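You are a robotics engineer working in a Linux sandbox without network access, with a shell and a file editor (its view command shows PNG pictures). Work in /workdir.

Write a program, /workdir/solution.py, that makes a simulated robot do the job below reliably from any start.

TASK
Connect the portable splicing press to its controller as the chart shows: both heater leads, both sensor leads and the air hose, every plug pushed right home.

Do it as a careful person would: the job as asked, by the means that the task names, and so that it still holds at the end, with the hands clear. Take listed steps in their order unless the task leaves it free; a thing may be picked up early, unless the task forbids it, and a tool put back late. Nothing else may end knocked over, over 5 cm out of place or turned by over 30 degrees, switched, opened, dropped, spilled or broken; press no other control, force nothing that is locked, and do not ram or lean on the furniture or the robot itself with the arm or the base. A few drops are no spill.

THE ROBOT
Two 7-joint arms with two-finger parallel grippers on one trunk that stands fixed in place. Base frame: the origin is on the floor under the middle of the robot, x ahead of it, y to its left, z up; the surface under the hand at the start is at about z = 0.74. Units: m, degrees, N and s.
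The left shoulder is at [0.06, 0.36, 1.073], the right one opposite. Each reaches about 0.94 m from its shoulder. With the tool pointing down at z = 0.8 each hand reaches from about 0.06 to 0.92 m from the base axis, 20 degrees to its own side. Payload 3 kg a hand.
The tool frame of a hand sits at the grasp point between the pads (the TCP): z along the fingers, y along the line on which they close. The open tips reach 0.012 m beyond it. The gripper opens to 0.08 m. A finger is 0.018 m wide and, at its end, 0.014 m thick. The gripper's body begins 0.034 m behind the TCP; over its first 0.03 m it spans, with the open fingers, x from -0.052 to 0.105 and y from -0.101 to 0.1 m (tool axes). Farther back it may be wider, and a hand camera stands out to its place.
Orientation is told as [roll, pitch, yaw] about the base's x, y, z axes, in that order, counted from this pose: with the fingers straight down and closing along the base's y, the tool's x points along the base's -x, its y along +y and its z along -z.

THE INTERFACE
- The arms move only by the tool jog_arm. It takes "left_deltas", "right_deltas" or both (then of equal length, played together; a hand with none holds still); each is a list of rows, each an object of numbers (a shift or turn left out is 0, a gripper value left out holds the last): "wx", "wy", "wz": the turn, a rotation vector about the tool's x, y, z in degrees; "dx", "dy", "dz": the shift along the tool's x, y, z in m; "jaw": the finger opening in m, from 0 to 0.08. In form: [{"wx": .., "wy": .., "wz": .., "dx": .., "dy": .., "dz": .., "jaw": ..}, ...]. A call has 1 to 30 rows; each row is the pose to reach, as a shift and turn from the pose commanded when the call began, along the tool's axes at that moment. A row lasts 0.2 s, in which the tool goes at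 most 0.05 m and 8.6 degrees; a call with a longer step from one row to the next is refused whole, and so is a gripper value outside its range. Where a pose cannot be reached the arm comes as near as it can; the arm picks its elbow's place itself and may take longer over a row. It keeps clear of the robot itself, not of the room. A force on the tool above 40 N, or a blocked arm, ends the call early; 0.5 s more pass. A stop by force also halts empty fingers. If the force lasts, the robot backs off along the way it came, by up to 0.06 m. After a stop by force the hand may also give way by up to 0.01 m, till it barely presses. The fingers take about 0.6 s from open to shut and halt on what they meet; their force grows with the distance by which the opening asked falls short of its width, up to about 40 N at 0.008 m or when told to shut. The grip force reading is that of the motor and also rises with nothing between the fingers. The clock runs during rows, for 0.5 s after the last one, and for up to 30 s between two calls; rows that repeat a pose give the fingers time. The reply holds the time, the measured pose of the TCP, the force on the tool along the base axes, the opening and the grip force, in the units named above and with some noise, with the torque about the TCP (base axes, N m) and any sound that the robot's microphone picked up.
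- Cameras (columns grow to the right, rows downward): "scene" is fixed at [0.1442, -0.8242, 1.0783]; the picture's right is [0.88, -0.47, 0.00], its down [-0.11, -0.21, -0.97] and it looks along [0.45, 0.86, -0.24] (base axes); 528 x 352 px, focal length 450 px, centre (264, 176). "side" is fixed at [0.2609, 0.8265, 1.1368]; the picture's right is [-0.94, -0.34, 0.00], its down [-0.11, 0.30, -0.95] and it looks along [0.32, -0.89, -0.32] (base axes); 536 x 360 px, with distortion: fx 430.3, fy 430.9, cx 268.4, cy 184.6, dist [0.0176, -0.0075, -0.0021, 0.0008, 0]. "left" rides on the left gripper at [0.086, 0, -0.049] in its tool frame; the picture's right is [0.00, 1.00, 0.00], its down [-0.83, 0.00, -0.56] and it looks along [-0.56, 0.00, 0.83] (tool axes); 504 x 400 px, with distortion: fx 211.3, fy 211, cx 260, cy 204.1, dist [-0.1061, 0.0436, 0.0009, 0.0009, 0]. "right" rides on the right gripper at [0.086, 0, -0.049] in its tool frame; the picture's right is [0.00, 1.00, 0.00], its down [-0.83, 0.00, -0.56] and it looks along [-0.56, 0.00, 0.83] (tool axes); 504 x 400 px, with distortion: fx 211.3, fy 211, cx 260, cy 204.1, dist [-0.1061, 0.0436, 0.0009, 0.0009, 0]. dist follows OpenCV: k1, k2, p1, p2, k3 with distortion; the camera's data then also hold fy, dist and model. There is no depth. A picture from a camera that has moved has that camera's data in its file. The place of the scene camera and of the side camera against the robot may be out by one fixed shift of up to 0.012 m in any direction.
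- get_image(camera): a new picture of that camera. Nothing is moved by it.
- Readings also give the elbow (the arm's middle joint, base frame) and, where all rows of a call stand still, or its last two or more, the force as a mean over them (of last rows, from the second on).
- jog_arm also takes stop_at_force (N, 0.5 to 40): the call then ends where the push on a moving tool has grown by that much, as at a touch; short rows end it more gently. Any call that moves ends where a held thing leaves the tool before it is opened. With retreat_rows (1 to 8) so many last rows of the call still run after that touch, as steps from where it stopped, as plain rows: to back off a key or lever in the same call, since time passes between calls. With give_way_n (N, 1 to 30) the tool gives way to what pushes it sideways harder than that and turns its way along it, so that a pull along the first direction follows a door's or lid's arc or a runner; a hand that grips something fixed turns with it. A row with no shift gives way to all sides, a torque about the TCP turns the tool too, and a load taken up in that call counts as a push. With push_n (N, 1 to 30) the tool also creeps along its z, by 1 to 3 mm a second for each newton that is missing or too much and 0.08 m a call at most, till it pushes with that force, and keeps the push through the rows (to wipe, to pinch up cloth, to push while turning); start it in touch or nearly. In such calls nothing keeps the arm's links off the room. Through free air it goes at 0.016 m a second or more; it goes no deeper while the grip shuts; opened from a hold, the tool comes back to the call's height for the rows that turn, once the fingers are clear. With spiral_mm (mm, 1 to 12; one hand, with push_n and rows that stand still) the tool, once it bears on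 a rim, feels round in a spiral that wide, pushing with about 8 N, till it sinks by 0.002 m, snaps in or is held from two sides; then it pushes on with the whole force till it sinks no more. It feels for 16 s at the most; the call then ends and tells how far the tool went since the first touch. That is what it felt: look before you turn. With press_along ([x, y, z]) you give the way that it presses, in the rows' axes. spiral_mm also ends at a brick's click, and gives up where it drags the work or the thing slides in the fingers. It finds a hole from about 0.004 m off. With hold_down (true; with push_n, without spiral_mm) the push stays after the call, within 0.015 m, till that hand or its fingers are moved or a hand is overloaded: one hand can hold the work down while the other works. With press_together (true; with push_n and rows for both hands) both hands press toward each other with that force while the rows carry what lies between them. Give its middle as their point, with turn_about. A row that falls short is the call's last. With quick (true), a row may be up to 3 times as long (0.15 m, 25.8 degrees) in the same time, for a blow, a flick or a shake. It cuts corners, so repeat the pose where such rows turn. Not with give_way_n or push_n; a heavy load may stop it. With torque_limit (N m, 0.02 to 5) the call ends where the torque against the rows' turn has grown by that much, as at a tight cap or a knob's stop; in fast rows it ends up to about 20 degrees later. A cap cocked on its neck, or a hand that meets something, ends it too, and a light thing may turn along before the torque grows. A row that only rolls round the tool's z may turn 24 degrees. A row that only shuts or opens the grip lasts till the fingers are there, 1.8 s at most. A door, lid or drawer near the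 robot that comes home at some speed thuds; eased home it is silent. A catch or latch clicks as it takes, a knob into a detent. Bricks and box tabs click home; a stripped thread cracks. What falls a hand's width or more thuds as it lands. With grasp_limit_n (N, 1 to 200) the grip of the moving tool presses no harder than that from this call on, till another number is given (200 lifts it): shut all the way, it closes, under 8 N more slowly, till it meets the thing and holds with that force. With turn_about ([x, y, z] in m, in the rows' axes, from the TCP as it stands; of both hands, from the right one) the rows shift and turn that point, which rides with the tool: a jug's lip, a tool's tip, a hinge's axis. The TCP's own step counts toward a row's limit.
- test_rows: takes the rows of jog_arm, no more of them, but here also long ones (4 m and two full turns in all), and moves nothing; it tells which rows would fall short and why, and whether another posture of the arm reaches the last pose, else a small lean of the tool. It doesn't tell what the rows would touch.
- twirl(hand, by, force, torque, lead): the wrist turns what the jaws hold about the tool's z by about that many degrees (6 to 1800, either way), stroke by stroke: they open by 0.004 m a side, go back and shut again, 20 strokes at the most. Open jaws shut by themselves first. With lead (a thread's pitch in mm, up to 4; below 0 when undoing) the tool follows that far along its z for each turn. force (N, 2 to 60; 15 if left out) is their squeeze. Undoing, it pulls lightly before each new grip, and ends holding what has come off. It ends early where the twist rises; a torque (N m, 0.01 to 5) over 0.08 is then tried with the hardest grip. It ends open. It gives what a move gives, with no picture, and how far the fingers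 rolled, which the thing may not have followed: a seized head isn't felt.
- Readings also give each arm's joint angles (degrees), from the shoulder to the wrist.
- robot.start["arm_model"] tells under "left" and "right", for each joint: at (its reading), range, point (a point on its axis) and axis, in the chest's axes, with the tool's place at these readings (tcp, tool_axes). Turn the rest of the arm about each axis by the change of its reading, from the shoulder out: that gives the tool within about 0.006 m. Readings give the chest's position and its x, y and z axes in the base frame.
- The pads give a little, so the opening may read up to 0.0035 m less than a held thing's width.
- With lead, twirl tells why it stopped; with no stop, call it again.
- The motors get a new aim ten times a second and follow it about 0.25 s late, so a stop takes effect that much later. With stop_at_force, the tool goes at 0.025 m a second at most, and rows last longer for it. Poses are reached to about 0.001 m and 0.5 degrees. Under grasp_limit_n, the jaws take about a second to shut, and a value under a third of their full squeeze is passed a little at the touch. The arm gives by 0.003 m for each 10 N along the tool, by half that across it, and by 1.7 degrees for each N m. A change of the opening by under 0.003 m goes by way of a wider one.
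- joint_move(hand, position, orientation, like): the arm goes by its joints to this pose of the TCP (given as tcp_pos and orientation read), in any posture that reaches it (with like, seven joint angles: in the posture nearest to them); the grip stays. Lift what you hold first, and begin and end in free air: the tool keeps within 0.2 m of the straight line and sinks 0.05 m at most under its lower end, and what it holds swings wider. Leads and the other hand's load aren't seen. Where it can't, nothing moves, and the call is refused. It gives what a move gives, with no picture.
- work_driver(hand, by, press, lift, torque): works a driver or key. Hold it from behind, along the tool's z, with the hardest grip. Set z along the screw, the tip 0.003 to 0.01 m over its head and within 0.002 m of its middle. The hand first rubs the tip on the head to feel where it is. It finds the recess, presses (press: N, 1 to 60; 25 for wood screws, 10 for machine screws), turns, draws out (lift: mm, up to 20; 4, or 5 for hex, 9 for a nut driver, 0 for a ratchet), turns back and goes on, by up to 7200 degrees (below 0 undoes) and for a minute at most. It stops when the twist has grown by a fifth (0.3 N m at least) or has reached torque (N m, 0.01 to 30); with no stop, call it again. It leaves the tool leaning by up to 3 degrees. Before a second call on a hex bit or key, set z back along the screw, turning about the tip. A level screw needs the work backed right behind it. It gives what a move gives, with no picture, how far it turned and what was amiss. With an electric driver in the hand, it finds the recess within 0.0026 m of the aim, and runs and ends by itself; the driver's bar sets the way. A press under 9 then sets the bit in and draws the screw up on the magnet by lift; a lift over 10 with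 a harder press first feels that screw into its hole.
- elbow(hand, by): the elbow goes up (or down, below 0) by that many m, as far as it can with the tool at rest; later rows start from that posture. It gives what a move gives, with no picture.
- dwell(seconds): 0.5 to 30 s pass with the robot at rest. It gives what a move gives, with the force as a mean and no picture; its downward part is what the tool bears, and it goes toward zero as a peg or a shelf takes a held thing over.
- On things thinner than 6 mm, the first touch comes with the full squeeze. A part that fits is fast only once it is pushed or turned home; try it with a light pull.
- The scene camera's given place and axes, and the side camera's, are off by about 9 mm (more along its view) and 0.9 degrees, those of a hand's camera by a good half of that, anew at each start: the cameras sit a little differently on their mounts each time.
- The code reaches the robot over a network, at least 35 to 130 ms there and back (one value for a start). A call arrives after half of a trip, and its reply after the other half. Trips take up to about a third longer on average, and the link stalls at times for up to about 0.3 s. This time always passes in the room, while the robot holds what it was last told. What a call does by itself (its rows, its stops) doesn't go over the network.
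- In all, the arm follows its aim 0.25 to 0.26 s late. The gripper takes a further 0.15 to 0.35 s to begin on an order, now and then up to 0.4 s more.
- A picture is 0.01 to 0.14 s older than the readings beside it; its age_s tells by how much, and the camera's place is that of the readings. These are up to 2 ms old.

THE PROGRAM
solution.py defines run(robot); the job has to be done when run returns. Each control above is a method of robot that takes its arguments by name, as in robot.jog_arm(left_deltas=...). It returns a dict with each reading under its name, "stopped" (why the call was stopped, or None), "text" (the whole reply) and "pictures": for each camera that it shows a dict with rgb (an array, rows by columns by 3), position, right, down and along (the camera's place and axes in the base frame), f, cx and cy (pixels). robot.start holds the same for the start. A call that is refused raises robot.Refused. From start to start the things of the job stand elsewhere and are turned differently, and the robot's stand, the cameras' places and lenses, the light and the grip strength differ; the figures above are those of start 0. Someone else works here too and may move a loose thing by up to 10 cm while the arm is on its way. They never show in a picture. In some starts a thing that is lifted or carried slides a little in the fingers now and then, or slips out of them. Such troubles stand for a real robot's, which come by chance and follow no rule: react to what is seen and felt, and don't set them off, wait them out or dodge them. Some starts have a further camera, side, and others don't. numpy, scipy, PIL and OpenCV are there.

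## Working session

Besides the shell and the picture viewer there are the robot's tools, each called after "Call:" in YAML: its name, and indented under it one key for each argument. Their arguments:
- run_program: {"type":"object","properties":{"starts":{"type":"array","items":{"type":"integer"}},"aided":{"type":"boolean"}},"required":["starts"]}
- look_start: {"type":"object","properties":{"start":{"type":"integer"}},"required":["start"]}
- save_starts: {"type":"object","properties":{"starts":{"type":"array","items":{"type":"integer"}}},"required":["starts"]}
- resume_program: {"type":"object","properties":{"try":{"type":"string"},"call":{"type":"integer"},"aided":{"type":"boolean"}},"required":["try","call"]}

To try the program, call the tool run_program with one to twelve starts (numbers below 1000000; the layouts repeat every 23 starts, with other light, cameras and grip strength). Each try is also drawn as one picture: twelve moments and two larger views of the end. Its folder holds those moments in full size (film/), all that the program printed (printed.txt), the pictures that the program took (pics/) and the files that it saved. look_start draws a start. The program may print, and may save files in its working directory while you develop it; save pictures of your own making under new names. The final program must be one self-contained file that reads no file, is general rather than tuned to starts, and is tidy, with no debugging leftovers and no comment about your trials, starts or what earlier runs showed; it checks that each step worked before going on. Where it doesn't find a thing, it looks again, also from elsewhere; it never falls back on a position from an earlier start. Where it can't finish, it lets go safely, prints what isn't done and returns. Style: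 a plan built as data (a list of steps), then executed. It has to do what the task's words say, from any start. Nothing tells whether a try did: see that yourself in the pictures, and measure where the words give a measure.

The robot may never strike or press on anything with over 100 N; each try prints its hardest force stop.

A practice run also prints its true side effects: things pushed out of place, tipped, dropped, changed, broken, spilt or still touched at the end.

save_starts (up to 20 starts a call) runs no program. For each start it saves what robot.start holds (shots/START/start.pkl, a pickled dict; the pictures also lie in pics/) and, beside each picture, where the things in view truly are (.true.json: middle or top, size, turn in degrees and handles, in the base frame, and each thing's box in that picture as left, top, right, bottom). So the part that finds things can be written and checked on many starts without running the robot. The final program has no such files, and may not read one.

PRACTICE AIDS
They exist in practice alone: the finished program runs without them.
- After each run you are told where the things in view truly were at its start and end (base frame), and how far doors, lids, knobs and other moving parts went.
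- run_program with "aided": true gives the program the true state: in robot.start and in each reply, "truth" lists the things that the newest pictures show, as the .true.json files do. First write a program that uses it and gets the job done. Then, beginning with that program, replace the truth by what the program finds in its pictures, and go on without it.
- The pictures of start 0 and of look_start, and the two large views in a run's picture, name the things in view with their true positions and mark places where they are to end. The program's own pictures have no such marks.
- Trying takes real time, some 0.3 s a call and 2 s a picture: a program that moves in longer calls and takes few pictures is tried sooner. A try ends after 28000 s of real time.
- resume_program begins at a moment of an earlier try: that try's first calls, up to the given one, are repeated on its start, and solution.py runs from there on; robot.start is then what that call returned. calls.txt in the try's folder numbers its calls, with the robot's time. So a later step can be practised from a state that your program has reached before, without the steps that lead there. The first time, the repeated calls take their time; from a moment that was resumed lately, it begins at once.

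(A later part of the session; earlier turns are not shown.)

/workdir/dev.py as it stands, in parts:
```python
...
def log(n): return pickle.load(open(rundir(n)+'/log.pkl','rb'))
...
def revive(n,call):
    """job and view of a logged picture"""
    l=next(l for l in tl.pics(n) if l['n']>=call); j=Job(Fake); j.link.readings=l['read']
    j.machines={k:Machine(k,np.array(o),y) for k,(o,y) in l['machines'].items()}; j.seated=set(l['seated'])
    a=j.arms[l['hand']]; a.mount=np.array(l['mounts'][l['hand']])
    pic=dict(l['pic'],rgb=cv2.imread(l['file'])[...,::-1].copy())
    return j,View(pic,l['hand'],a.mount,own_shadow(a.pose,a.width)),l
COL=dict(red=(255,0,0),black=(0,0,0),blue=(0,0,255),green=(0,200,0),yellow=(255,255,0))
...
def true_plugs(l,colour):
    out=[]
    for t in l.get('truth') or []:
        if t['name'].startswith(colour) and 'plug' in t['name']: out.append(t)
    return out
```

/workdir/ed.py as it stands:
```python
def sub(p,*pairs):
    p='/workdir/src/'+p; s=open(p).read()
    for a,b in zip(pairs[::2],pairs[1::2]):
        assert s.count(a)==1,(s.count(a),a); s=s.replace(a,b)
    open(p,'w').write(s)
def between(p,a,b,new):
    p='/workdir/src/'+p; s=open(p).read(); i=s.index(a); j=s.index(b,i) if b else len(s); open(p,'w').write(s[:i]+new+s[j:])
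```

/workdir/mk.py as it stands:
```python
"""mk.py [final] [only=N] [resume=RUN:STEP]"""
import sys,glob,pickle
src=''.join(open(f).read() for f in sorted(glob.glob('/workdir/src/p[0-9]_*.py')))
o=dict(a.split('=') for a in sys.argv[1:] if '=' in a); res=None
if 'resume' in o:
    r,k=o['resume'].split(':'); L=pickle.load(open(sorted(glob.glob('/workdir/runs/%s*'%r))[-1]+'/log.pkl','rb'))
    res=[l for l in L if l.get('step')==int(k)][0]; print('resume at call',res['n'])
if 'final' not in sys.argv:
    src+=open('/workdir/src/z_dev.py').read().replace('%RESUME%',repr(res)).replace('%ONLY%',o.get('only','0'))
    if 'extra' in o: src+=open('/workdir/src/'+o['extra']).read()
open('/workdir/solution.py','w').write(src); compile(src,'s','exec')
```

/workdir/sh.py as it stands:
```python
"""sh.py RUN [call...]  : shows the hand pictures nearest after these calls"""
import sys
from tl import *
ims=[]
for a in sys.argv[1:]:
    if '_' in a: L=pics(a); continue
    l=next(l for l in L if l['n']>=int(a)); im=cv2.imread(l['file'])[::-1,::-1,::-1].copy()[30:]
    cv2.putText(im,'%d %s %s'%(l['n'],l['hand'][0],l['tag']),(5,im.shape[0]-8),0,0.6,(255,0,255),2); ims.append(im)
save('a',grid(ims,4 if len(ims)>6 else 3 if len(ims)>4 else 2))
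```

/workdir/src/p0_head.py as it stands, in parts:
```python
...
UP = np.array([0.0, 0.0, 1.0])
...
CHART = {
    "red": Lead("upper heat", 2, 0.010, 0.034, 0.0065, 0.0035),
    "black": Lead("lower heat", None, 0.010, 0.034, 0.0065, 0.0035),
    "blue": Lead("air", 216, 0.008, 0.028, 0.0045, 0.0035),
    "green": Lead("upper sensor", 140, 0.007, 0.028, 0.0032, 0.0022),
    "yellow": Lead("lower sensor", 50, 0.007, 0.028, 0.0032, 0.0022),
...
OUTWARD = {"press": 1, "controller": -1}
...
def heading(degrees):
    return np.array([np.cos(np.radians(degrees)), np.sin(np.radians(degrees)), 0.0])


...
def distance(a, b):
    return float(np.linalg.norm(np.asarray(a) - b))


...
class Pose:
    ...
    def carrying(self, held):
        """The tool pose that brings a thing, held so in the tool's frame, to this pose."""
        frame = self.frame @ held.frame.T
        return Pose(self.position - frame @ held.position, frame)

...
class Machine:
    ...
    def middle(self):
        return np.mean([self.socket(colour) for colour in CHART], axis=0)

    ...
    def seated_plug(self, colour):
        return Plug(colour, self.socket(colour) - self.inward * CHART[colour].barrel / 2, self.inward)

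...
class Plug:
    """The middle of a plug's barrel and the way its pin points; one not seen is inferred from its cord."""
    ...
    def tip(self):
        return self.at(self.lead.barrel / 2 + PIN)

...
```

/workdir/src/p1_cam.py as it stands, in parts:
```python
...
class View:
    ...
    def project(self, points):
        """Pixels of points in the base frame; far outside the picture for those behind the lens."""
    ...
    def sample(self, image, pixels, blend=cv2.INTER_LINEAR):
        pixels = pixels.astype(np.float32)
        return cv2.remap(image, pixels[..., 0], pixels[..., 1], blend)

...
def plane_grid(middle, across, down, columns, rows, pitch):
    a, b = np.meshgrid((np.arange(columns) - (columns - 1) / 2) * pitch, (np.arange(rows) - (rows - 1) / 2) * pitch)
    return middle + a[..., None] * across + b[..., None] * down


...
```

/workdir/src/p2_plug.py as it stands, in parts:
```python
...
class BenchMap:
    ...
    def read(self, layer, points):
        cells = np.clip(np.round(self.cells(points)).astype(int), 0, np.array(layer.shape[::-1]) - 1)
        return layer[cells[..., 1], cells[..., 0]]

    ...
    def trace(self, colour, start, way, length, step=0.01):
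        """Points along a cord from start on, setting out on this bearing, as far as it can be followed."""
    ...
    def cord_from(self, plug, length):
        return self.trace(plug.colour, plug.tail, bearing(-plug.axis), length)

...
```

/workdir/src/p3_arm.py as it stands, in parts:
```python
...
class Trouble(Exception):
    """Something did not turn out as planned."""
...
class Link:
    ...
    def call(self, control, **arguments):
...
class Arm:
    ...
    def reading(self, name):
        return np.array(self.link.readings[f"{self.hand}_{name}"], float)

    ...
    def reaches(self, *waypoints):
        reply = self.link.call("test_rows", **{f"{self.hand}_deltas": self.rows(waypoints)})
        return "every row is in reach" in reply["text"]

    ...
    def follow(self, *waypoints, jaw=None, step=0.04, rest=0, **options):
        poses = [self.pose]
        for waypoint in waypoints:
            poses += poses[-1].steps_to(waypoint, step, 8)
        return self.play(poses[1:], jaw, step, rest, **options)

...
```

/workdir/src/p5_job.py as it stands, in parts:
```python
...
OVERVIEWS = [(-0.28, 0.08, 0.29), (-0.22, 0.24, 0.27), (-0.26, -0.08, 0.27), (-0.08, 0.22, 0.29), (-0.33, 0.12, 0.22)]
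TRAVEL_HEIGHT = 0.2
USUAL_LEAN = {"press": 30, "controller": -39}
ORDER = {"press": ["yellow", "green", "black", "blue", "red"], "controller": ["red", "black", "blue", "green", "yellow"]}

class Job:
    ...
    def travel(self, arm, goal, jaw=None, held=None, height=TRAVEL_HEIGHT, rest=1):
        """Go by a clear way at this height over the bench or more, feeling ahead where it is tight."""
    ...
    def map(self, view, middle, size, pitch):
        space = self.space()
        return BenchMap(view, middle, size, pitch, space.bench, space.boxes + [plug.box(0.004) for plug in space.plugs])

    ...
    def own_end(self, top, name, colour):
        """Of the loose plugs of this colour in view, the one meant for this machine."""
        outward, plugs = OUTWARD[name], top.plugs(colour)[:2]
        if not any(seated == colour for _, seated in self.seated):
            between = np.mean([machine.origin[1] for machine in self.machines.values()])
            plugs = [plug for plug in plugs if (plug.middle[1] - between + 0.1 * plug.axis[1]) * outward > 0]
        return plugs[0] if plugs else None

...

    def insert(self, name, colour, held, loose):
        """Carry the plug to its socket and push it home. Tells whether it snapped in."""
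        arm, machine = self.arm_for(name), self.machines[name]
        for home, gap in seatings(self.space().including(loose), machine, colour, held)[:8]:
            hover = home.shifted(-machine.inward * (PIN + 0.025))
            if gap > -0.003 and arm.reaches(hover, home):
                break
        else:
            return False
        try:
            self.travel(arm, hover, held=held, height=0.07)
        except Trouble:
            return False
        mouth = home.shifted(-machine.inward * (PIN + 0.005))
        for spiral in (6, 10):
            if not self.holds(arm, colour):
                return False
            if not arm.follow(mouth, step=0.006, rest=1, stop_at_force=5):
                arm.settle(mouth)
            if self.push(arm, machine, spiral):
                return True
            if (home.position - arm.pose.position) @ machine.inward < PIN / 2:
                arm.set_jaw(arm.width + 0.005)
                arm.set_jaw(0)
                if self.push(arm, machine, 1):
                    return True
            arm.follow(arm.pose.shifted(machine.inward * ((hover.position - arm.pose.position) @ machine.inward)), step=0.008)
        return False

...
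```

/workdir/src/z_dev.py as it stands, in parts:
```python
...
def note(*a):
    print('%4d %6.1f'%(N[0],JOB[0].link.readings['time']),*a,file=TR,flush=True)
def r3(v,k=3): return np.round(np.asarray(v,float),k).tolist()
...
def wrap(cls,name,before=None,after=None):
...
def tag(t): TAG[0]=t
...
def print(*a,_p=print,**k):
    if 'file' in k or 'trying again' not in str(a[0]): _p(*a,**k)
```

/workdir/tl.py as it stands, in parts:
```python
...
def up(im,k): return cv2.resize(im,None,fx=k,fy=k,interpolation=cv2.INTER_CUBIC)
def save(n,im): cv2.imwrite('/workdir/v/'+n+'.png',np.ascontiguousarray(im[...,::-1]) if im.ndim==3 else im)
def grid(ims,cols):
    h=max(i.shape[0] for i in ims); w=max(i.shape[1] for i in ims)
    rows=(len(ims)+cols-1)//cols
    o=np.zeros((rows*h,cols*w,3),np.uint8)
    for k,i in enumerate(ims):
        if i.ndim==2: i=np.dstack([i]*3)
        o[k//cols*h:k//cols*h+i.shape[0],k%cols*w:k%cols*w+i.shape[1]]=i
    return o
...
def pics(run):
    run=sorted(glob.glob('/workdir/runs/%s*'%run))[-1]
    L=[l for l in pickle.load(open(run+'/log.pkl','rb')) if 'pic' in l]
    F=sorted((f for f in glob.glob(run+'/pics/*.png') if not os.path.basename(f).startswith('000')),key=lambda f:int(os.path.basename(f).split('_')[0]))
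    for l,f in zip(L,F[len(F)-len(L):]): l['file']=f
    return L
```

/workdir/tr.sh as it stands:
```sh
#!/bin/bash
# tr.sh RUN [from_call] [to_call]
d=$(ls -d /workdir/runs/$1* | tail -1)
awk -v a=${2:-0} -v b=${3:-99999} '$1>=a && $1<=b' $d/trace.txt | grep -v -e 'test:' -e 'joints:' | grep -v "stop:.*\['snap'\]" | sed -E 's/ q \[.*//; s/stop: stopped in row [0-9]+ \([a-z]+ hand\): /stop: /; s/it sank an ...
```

View /workdir/v/a.png

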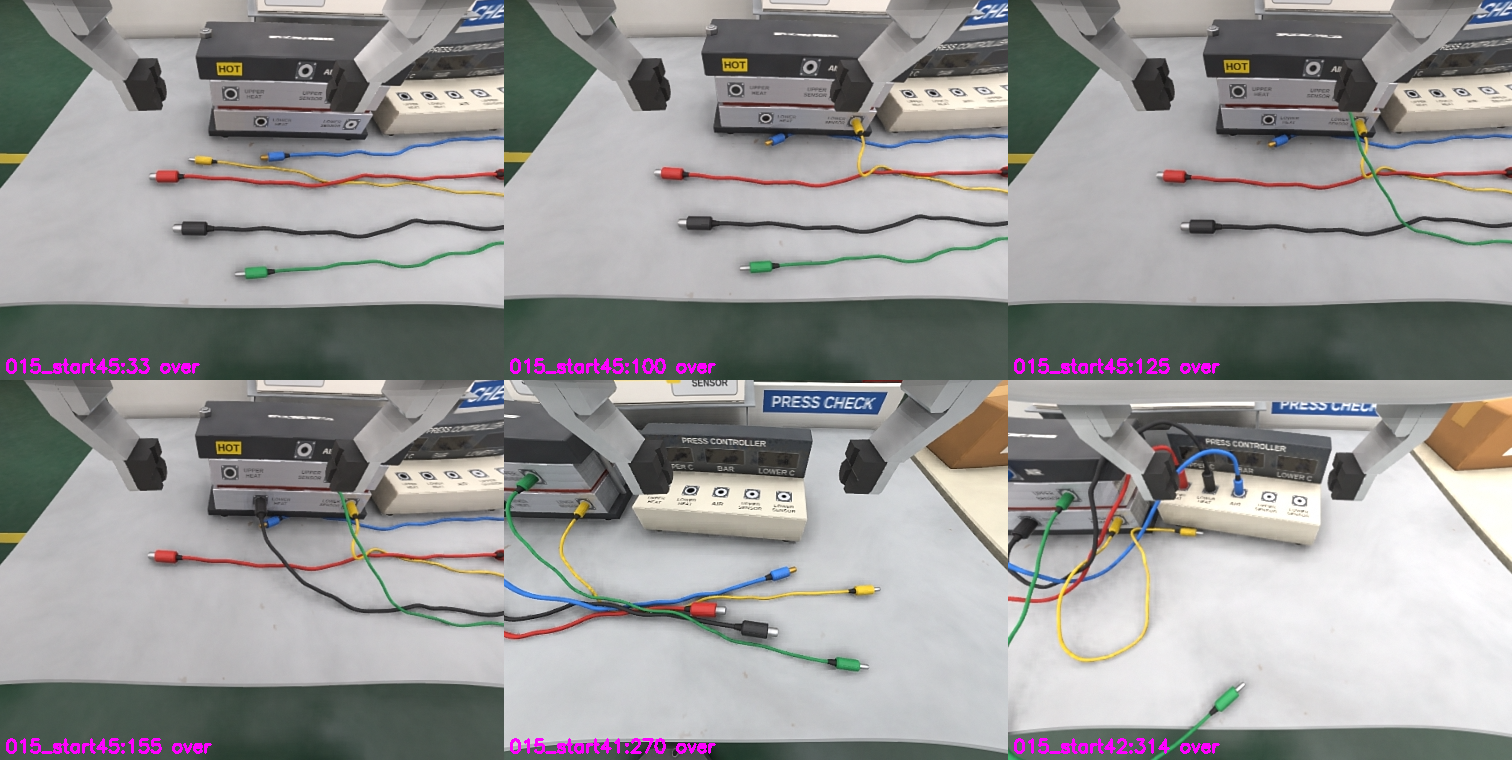

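```bash
cd /workdir; cp -r src src_v15; cat rs.sh; python - <<'E'
from ed import *
sub('p5_job.py','''    def insert(self, name, colour, held, loose):''','''    def anchor(self, colour):
        """Where this lead is plugged in, if it is."""
        return next((self.machines[name].seated_plug(colour).tail for name, seated in self.seated if seated == colour), None)

    def shed(self, arm, colour, held):
        """Raise the plug over the open bench until its cord hangs steeply and leads lying across it slide down."""
        press, anchor = self.machines["press"], self.anchor(colour)
        way = heading(press.yaw - 90 - 25)
        place = np.r_[anchor[:2], press.origin[2] + SHED_HEIGHT] + SHED_REACH * way
        poses = (Plug(colour, place, heading(press.yaw - 90) * np.cos(rise) + UP * np.sin(rise)).pose.carrying(held)
                 for rise in np.radians((30, 15, 0)))
        pose = next((pose for pose in poses if arm.reaches(pose)), None)
        if pose and arm.follow(pose, step=0.02, rest=3):
            raise Trouble(f"the {colour} lead is caught")

    def insert(self, name, colour, held, loose):''',
'''        try:
            self.travel(arm, hover, held=held, height=0.07)''','''        try:
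            if name == "controller" and self.anchor(colour) is not None:
                self.shed(arm, colour, held)
            self.travel(arm, hover, held=held, height=0.07)''',
'TRAVEL_HEIGHT = 0.2\n','TRAVEL_HEIGHT = 0.2\nSHED_HEIGHT, SHED_REACH = 0.27, 0.25\n')
open('src/e7.py','w').write('''
def scene(s,t):
    tag(t); s.link.call('get_image',camera='scene')
wrap(Job,'shed',lambda s,*a:scene(s,'pre'),lambda s,r,arm,*a:(note('   shed',r3(arm.pose.position),r3(arm.reading('ft_force'),1),r3(arm.reading('joint angles'),0)),scene(s,'shed')))
wrap(Job,'let_go',lambda s,*a:scene(s,'in'))
''')
E
python mk.py resume=015_start32:9 extra=e7.py only=12
```

```text
#!/bin/bash
ls -d /workdir/runs/* | tail -${1:-1}
resume at call 208
```

Call:
resume_program:
  try: "015_start32"
  call: 208
  aided: true

```text
start 32: the program ran to its end; ended at 514 s after 138 calls; force stops 0; side effects: none; picture: runs/016_start32/film.png
truly, at the start (base frame, m): red heater lead middle [0.671, 0.007, 0.744]; red heater plug middle [0.651, 0.303, 0.75], turned 4.0 degrees; red heater plug middle [0.691, -0.289, 0.75], turned -176.0 degrees; black heater lead middle [0.588, 0.019, 0.744]; black heater plug middle [0.56, 0.314, 0.75], turned 6.0 degrees; black heater plug middle [0.615, -0.276, 0.75], turned -175.0 degrees; blue air hose middle [0.742, -0.001, 0.744]; blue air plug middle [0.725, 0.292, 0.748], turned -177.0 degrees; blue air plug middle [0.759, -0.294, 0.748], turned -177.0 degrees; green sensor lead middle [0.558, -0.148, 0.743]; green sensor plug middle [0.541, 0.144, 0.747], turned 9.0 degrees; green sensor plug middle [0.556, -0.442, 0.747], turned 179.0 degrees; yellow sensor lead middle [0.649, -0.077, 0.743]; yellow sensor plug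 middle [0.62, 0.215, 0.747], turned 6.0 degrees; yellow sensor plug middle [0.676, -0.369, 0.747], turned -175.0 degrees; portable splicing press middle [0.819, 0.102, 0.824], turned -91.0 degrees
truly, at the end (base frame, m): red heater lead middle [0.73, 0.035, 0.856]; red heater plug middle [0.745, 0.208, 0.84], turned -89.0 degrees; red heater plug middle [0.865, -0.124, 0.818], turned -178.0 degrees; black heater lead middle [0.751, -0.013, 0.828]; black heater plug middle [0.744, 0.158, 0.785], turned -94.0 degrees; black heater plug middle [0.858, -0.176, 0.818], turned -160.0 degrees; blue air hose middle [0.743, -0.042, 0.836]; blue air plug middle [0.746, 0.103, 0.88], turned 86.0 degrees; blue air plug middle [0.851, -0.227, 0.815], turned 96.0 degrees; green sensor lead middle [0.522, -0.093, 0.759]; green sensor plug middle [0.673, 0.091, 0.823], turned -76.0 degrees; green sensor plug middle [0.535, -0.345, 0.747], turned -152.0 degrees; yellow sensor lead middle [0.636, 0.009, 0.789]; yellow sensor plug middle [0.744, -0.002, 0.785], turned -92.0 degrees; yellow sensor plug middle [0.736, -0.026, 0.768], turned 6.0 degrees; press controller middle [0.873, -0.231, 0.806], turned -98.0 degrees
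seated 8 pops 1 real 605
```

```bash
cd /workdir; ./tr.sh 016 | cut -c1-150; cat > shs.py <<'E'
"""shs.py RUN cols [from] [to] : scene pictures taken by the program"""
import sys,glob,os,pickle
from tl import *
run=sorted(glob.glob('/workdir/runs/%s*'%sys.argv[1]))[-1]
a=int(sys.argv[3]) if len(sys.argv)>3 else 0; b=int(sys.argv[4]) if len(sys.argv)>4 else 1e9
ims=[]
for l in pics(sys.argv[1]):
    if l['hand']=='scene' and a<=l['n']<=b:
        im=cv2.imread(l['file'])[...,::-1].copy()[20:300,130:480]
        cv2.putText(im,'%d %s'%(l['n'],l['tag']),(5,im.shape[0]-8),0,0.6,(255,0,255),2); ims.append(up(im,1.3))
save('a',grid(ims,int(sys.argv[2])))
E
python shs.py 016 3
```

```text
208 STEP 9 connect controller red
219 grip red [0.687,-0.264] -75 firm r10.0 face 95 skew -10 lean -31 jaw 38 cost 0.6 [(90,0)]
225 picked firm=True w 19.0 [13.2,0.4,15.5]
226 lifted up/lat/fwd [-0.0,-1.0,-1.0] tilt 89
230 shed [0.607,-0.011,1.014] [0.6,0.2,-1.0] [42.0,54.0,8.0,51.0,-48.0,120.0,-47.0]
235 mouth up/lat/fwd [0.0,-1.0,-0.0] tilt 2
236 insert True [0.1,-0.7,0.2] w 19.0
239 STEP 10 connect controller black
251 grip blue [0.766,-0.301] -83 r8.0 face -15 skew 68 lean 30 jaw 80 cost 4.8 [(90,0)]
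256 picked firm=False w 47.4 [-4.1,-13.0,10.6]
262 laid [0.646,-0.256] face -60
271 grip black [0.619,-0.341] -78 firm r10.0 face 102 skew 0 lean -39 jaw 33 cost 0.3 [(90,0)]
275 picked firm=True w 18.8 [13.0,0.5,17.6]
276 lifted up/lat/fwd [-1.0,-0.0,-0.0] tilt 90
280 shed [0.607,-0.059,1.012] [-1.0,0.3,-0.9] [59.0,52.0,-25.0,65.0,-33.0,111.0,-54.0]
285 mouth up/lat/fwd [-0.0,-0.0,0.0] tilt 1
286 insert True [0.3,-0.4,0.3] w 18.8
289 STEP 11 connect controller blue
302 grip yellow [0.736,-0.009] -15 UNSEEN r2.2 face 0 skew 15 lean 30 jaw 17 cost 4.9 []
308 picked firm=False w 3.0 [-91.1,0.2,69.3]
312 stop: None ['pop'] [0.6185,-0.0567,0.7868] [0.0,-0.2,-0.1]
316 laid [0.635,-0.057] face -98
327 grip blue [0.66,-0.296] -111 firm r8.0 face 79 skew 10 lean -39 jaw 34 cost 0.1 [(90,0)]
331 picked firm=True w 14.8 [12.0,-0.8,19.8]
332 lifted up/lat/fwd [-0.0,1.0,-1.0] tilt 90
336 shed [0.61,-0.108,1.014] [-0.9,0.4,-1.0] [38.0,42.0,4.0,76.0,-50.0,114.0,-44.0]
342 mouth up/lat/fwd [-0.0,0.0,-0.0] tilt 1
343 insert True [-1.1,-0.6,0.3] w 14.8
346 END
```

View /workdir/v/a.png

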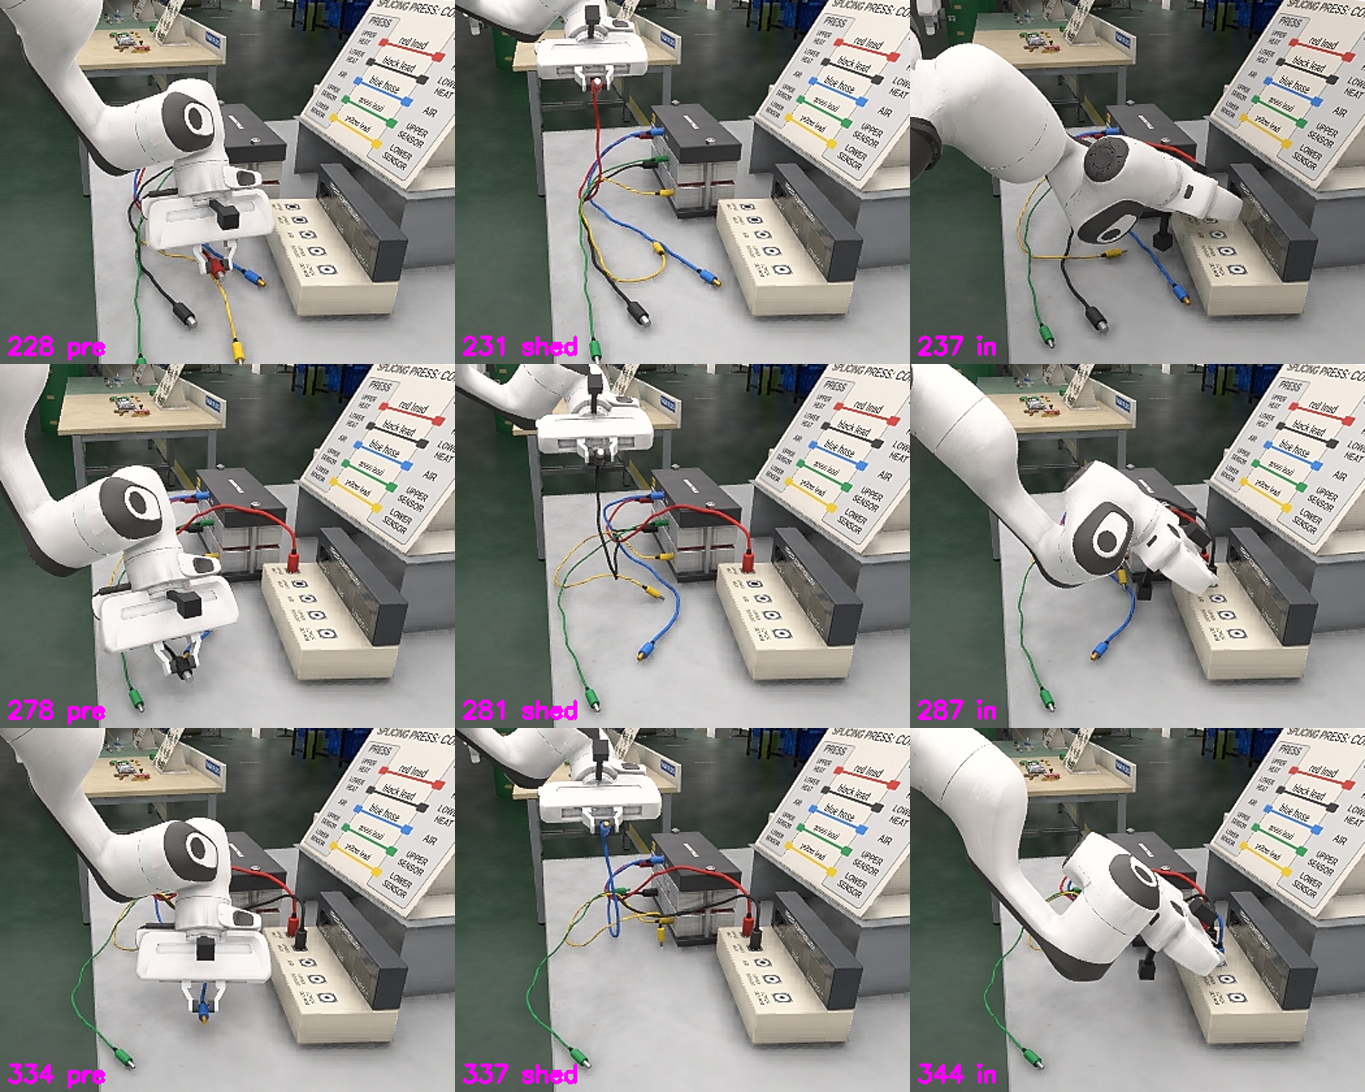

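```bash
cd /workdir; cat > v_cmp.py <<'E'
from dev import *
ims=[]; run=sys.argv[1]; steps=[int(x) for x in sys.argv[2].split(',')]
for s in sys.argv[3].split(','):
    r='%s_start%s'%(run,s); L=log(r)
    for st in steps:
        n=[l['n'] for l in L if l.get('step')==st]
        if not n: ims.append(np.zeros((10,10,3),np.uint8)); continue
        j,v,l=revive(r,n[0]+1); m=j.machines['controller']; p=j.machines['press']
        mid=(m.origin+p.origin)/2+[-0.12,-0.08,0.004]
        g=plane_grid(mid,heading(-90),heading(180),380,215,0.002)
        im=v.sample(v.rgb,v.project(g),cv2.INTER_CUBIC)
        cv2.putText(im,'%s s%d'%(s,st),(5,im.shape[0]-8),0,0.6,(255,0,255),2); ims.append(im)
tl.save('a',tl.grid(ims,int(sys.argv[4])))
E
python v_cmp.py 015 9,10,11,12 24,25,28,35,41,42,49 4
```

```text
(no output)
```

View /workdir/v/a.png

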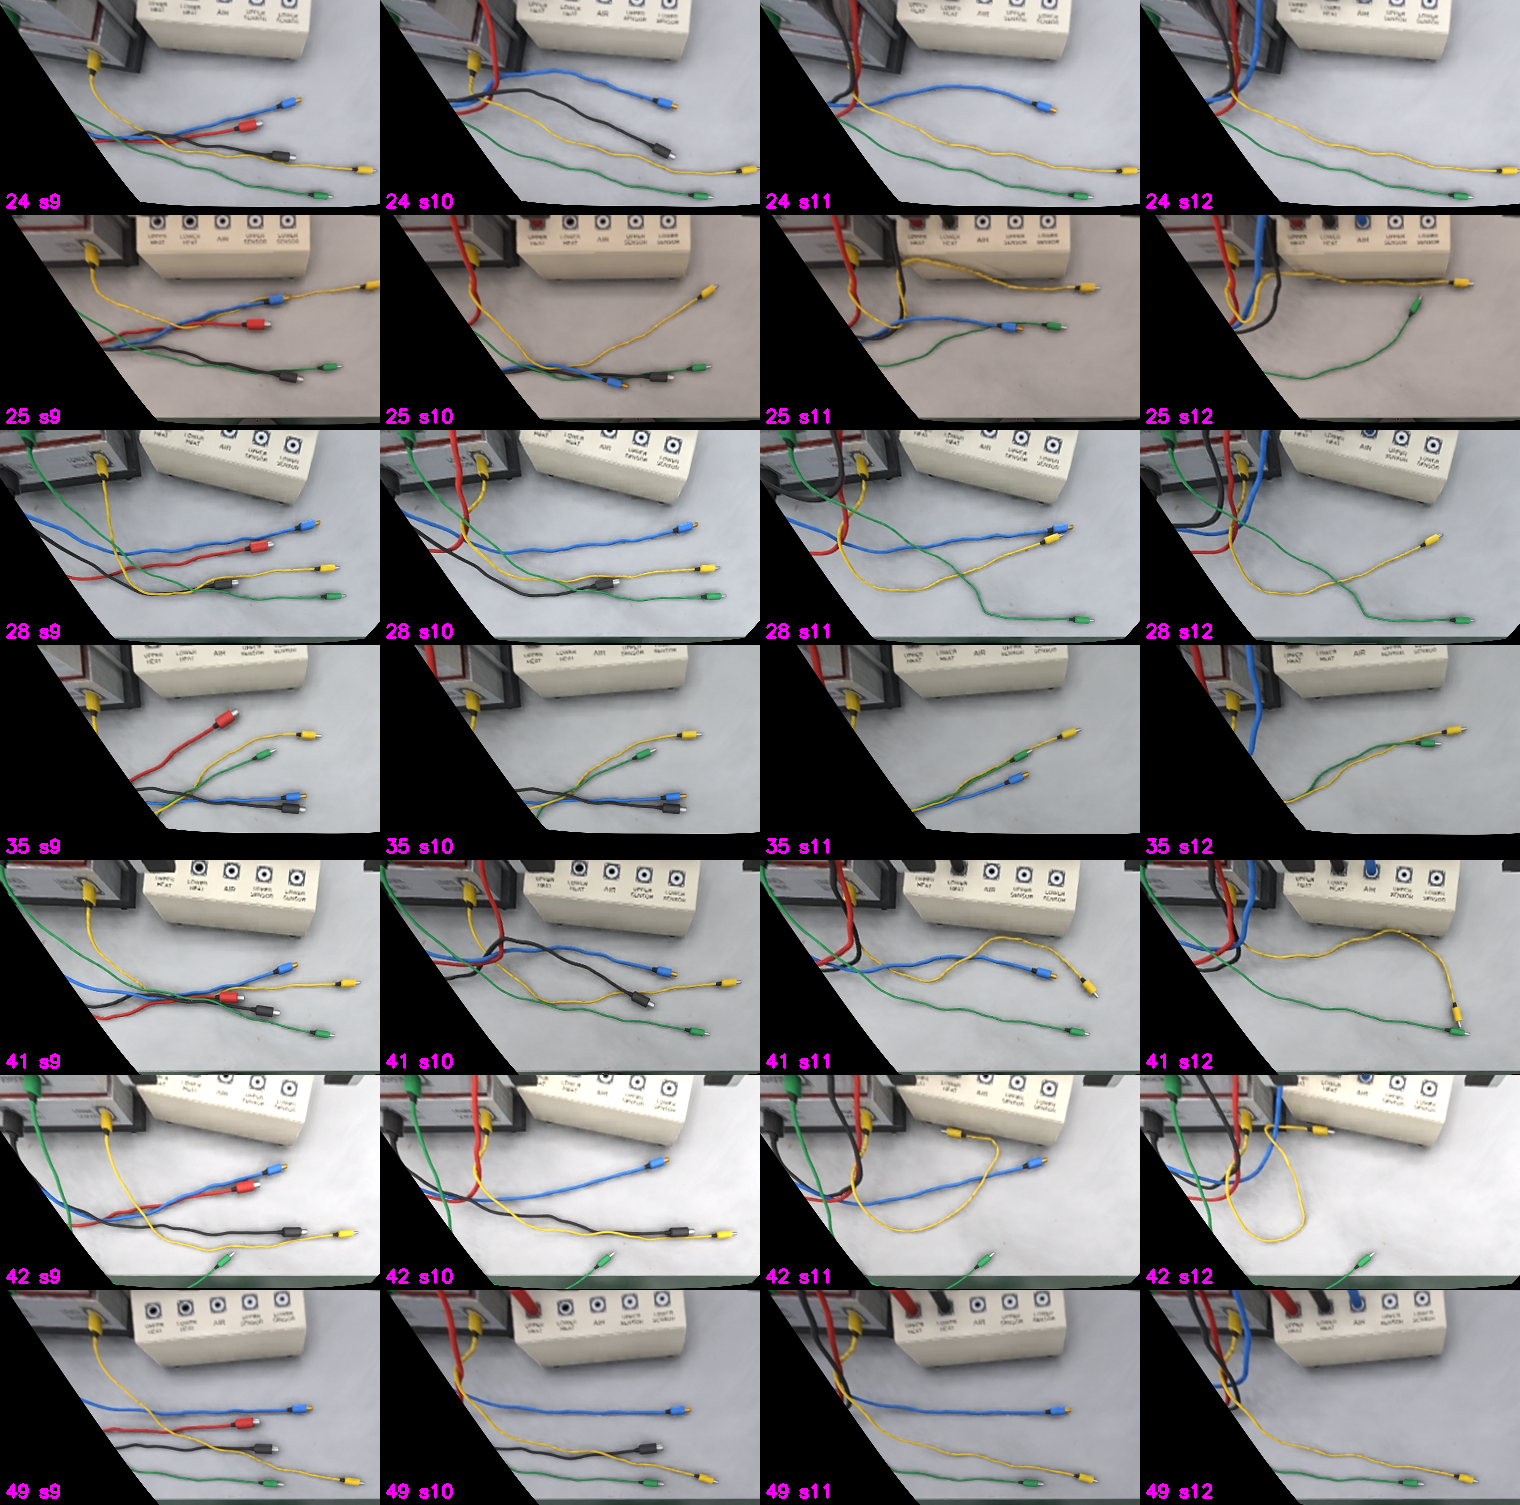

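```bash
cd /workdir; cp src_v15/p5_job.py src/; cat t_mv.py | head -30; cat > t_cov.py <<'E'
from dev import *
import re
def tp(l,c): return [np.array(t['centre']) for t in true_plugs(l,c)]
for run in sorted(glob.glob('runs/%s*'%sys.argv[1])):
    r=os.path.basename(run); P=tl.pics(r); overs=[l for l in P if l['tag']=='over']
    for l in P:
        if not l['tag'].startswith('lifted'): continue
        c=l['tag'].split()[1]; name='press' if l['hand']=='left' else 'controller'
        a=[o for o in overs if o['n']<l['n']][-1]; b=[o for o in overs if o['n']>l['n']]
        if not b or b[0]['hand']!=a['hand']: continue
        b=b[0]; j,v,_=revive(r,a['n']); top=j.map(v,v.eye+[0.19,0,0],(0.56,0.72),0.001)
        X=j.own_end(top,name,c)
        if X is None: continue
        cord=top.cord_from(X,0.35); line=np.vstack([np.r_[X.tip[:2],cord[0,2]],cord])
        fine=np.vstack([np.linspace(p,q,int(distance(p,q)/0.001),endpoint=False) for p,q in zip(line,line[1:])])
        out=[]
        for z in CHART:
            if z==c or (name,z) in j.seated: continue
            pa,pb=tp(a,z),tp(b,z)
            if not pa: continue
            p=max(pa,key=lambda p:p[1]*OUTWARD[name]); q=max(pb,key=lambda p:p[1]*OUTWARD[name]) if pb else p*np.nan
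            on=top.read(top.masks[z],fine)&~top.read(top.masks[c],fine)
            if z=='black': on[:65]=False
            mv=distance(p,q)
            if on.sum()>1 or not mv<0.05:
                front=-(p-X.middle)@heading(j.machines[name].yaw)
                out.append('%s[at%s n%d fr%d mv%.0f%s]'%(z[:3],(np.argmax(on)//10 if on.any() else '-'),on.sum(),front*100,mv*100,' UP'*int(q[2]>0.76)))
        if out: print(r[9:],l['n'],name[0],c,'L%d'%len(cord),*out)
E
python t_cov.py 015
```

```text
"""t_mv.py RUN... : plugs that moved >4 cm while another was handled"""
from dev import *
for run in sys.argv[1:]:
    last={}; out=[]; cur=None
    for l in tl.pics(run):
        if l['tag'].split()[:1] in (['lifted'],['close'],['mouth']): cur=l['tag'].split()[1]
        for c in CHART:
            T=[np.array(t['centre']) for t in true_plugs(l,c)]
            if len(T)<2: continue
            for e in (0,1):
                if (c,e) in last and c!=cur and distance(last[c,e],T[e])>0.05: out.append('%d %s: %s%d>%s'%(l['n'],l['tag'][:10],c[:3],e,np.round((T[e]-[0,0,.74])*100).astype(int).tolist()))
                last[c,e]=T[e]
    print(run,'; '.join(out).replace(', ',',')[:700])
23 271 c red L11 bla[at- n0 fr0 mv37]
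24 246 c red L29 bla[at15 n7 fr5 mv1] gre[at28 n5 fr12 mv0] yel[at19 n9 fr6 mv1]
24 325 c blue L35 yel[at0 n15 fr5 mv0]
25 376 c red L24 gre[at25 n4 fr5 mv0] yel[at21 n7 fr-9 mv0]
25 404 c black L11 blu[at- n0 fr1 mv11] gre[at- n0 fr-1 mv10]
25 431 c blue L29 gre[at- n0 fr0 mv6] yel[at0 n16 fr-7 mv2]
28 203 c red L35 bla[at33 n4 fr8 mv0] gre[at27 n4 fr5 mv0] yel[at26 n8 fr0 mv0]
28 231 c black L35 gre[at8 n10 fr-2 mv5] yel[at- n0 fr-7 mv9]
28 266 c black L35 gre[at6 n10 fr0 mv1]
28 315 c blue L35 gre[at18 n3 fr3 mv0] yel[at0 n14 fr-10 mv0]
32 226 c red L28 gre[at28 n2 fr11 mv0] yel[at29 n6 fr-1 mv26]
32 277 c black L35 yel[at27 n10 fr-3 mv1]
32 305 c blue L30 yel[at0 n17 fr-2 mv10 UP]
35 297 c blue L20 yel[at0 n12 fr-8 mv1]
35 365 c blue L29 yel[at0 n10 fr-14 mv0]
41 492 c blue L35 gre[at32 n3 fr4 mv0] yel[at0 n17 fr-5 mv7]
42 251 c black L35 yel[at14 n49 fr-1 mv36]
42 305 c blue L35 yel[at0 n10 fr3 mv13]
42 349 c green L3 yel[at- n0 fr-12 mv8]
45 90 p yellow L35 red[at21 n15 fr-5 mv0]
49 272 c red L26 yel[at17 n6 fr13 mv5]
49 300 c black L28 yel[at10 n13 fr6 mv0]
49 324 c blue L35 yel[at0 n9 fr13 mv0]
61 179 p yellow L17 bla[at- n0 fr0 mv22]
61 356 p black L35 blu[at30 n13 fr17 mv0]
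61 463 c red L30 bla[at32 n8 fr10 mv0] blu[at- n0 fr-2 mv16 UP] yel[at28 n7 fr3 mv0]
61 492 c black L35 yel[at27 n28 fr-6 mv2]
62 325 p black L35 red[at32 n17 fr-11 mv0]
62 625 c red L35 bla[at9 n3 fr7 mv11] gre[at33 n3 fr12 mv0] yel[at12 n8 fr10 mv2]
62 723 c red L25 gre[at23 n2 fr16 mv0] yel[at11 n7 fr13 mv6]
62 817 c blue L11 yel[at0 n10 fr21 mv0]
62 839 c blue L12 yel[at0 n12 fr16 mv0]
62 862 c blue L12 yel[at0 n12 fr16 mv0]
62 886 c blue L13 yel[at0 n13 fr14 mv0]
62 930 c blue L14 yel[at0 n13 fr13 mv1]
```

```bash
cd /workdir; cat > v_msk.py <<'E'
from dev import *
ims=[]
for s in sys.argv[1:]:
    r,n,c=s.split(':'); r=r if '_' in r else '015_start'+r
    a=[o for o in tl.pics(r) if o['tag']=='over' and o['n']<=int(n)][-1]
    j,v,l=revive(r,a['n']); top=j.map(v,v.eye+[0.19,0,0],(0.56,0.72),0.001); name='press' if l['hand']=='left' else 'controller'
    X=j.own_end(top,name,c); cord=top.cord_from(X,0.35)
    mid=np.r_[X.middle[:2],top.corner[2]]-[0,0.11*OUTWARD[name],0]
    g=plane_grid(mid,heading(-90),heading(180),700,230,0.0006)
    im=v.sample(v.rgb,v.project(g),cv2.INTER_CUBIC)
    m=np.full(im.shape,230,np.uint8)
    for k,mask in top.masks.items(): m[top.read(mask,g)]=COL[k]
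    cv2.polylines(m,[np.c_[350-(cord[:,1]-mid[1])/0.0006,115-(cord[:,0]-mid[0])/0.0006].round().astype(np.int32)],False,(0,255,255))
    cv2.putText(im,s,(5,im.shape[0]-8),0,0.6,(255,0,255),2); ims+=[im,m]
tl.save('a',tl.grid(ims,2))
E
python v_msk.py 23:271:red 61:463:red 25:404:black 61:179:yellow 32:226:red
```

```text
(no output)
```

View /workdir/v/a.png

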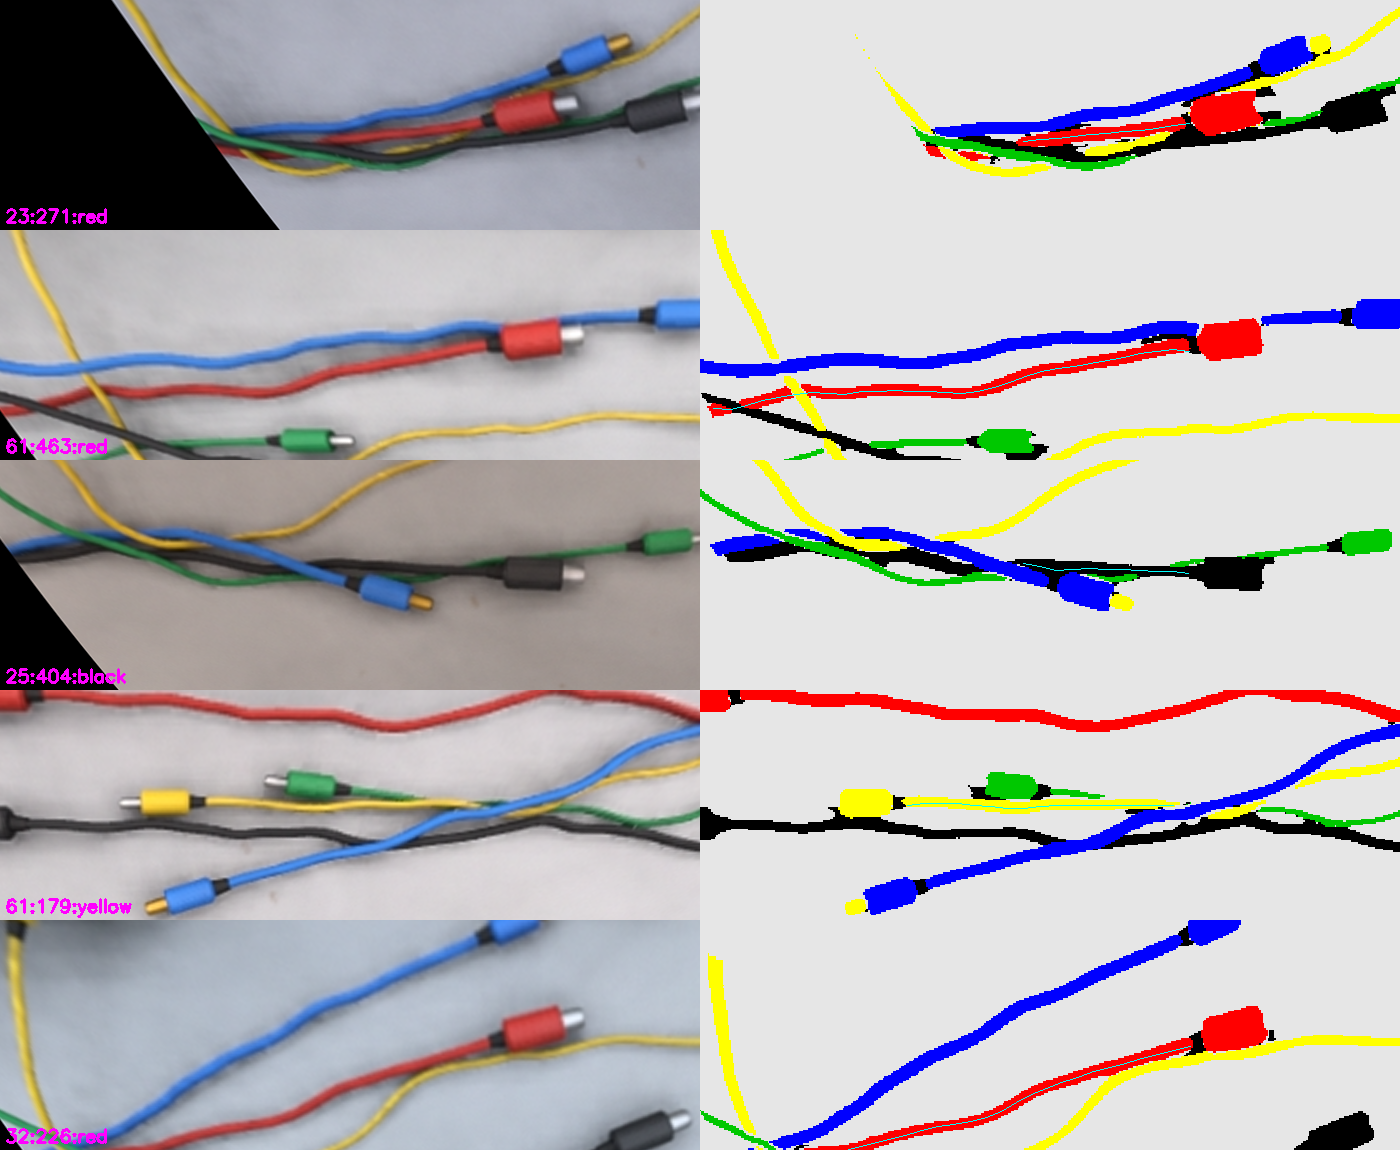

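```bash
cd /workdir; python sh.py 015_start23 271 015_start61 463 179 015_start25 404 015_start32 226 015_start42 251 015_start49 272 015_start24 246; for a in "23 255 275" "61 455 465" "61 170 181" "25 395 406" "42 240 253"; do set -- $a; ./tr.sh 015_start$1 $2 $3 | grep -e grip -e picked; done
```

```text
264 grip red [0.494,-0.148] -79 firm r10.0 face 121 skew 20 lean -39 jaw 44 cost 8.0 [(90,0)]
270 picked firm=True w 19.4 [9.5,1.4,22.0]
462 picked firm=True w 18.7 [11.6,0.7,17.9]
171 grip yellow [0.527,0.307] 91 firm r7.0 face 81 skew -10 lean 30 jaw 32 cost 2.7 [(90,0)]
178 picked firm=True w 13.8 [-17.4,0.3,20.1]
396 grip black [0.433,-0.149] -92 firm r10.0 face 68 skew -20 lean -39 jaw 44 cost 0.5 [(90,0)]
403 picked firm=True w 18.8 [11.3,0.2,18.2]
243 grip black [0.537,-0.319] -88 firm r10.0 face 92 skew 0 lean -39 jaw 33 cost 0.0 [(90,0)]
250 picked firm=True w 18.9 [12.5,0.2,16.9]
```

View /workdir/v/a.png

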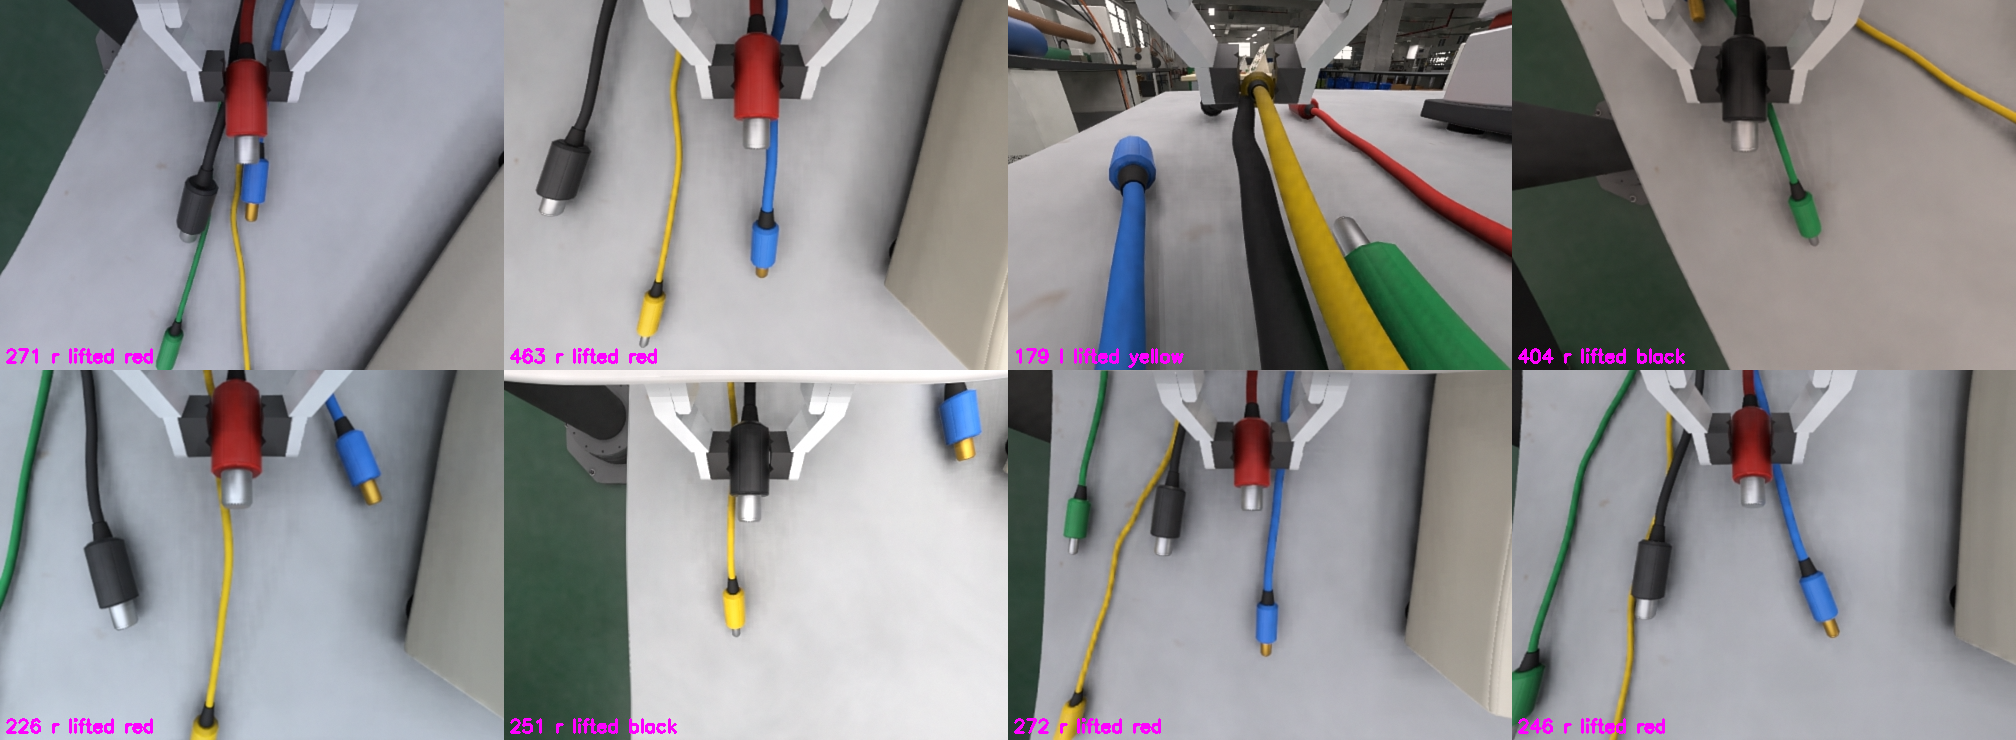

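```bash
cd /workdir; python - <<'E'
import glob,re
rows=[]
for f in sorted(glob.glob('runs/0*/trace.txt')):
    L=open(f).read().split('\n')
    for i,l in enumerate(L):
        m=re.search(r'grip (\w+) .* r(7|8|10)\.0 face (-?\d+) skew (-?\d+) lean (-?\d+) jaw (\d+)',l)
        if m and abs(int(m[4]))>=40:
            nx=next((x for x in L[i+1:i+12] if 'picked' in x or 'TROUBLE' in x),'')
            w=re.search(r'w ([\d.]+)',nx)
            rows.append((abs(int(m[4])),'%s:%s %s f%s s%s l%s %s'%(f[5:8],f.split('start')[1][:2],m[1][:3],m[3],m[4],m[5],w[1] if w else 'MISS' if 'missed' in nx else 'DOWN')))
print('; '.join(r for _,r in sorted(set(rows))))
E
python sh.py 015_start45 36 38 51 55 75 102 | head
```

```text
011:30 red f-45 s42 l30 36.2; 015:62 blu f-15 s43 l30 28.5; 015:42 blu f-45 s44 l30 29.4; 011:30 blu f-45 s46 l30 14.6; 012:30 blu f-45 s46 l30 29.2; 015:62 blu f-15 s46 l0 14.4; 012:10 blu f-45 s47 l30 14.6; 011:10 blu f-45 s48 l30 14.5; 011:24 blu f0 s-50 l0 29.1; 015:28 blu f-30 s52 l30 29.3; 012:30 yel f15 s-54 l30 12.8; 015:41 yel f15 s-54 l30 28.5; 011:28 red f0 s-55 l-30 36.5; 015:35 blu f30 s-55 l30 14.7; 015:61 blu f-15 s63 l30 30.0; 011:30 bla f30 s-64 l0 46.8; 015:25 blu f-15 s65 l30 MISS; 011:24 gre f-15 s67 l0 35.6; 015:45 blu f-15 s68 l30 MISS; 016:32 blu f-15 s68 l30 47.4; 012:10 red f30 s-69 l0 54.6; 015:28 blu f-15 s71 l0 48.1; 011:28 blu f-15 s72 l0 48.5; 015:32 blu f-15 s73 l30 47.8; 011:30 yel f-15 s75 l0 47.8; 011:28 red f15 s-80 l0 46.4; 015:35 bla f0 s-85 l0 36.6; 014:49 blu f15 s-88 l30 40.2; 015:49 blu f15 s88 l30 40.7
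```

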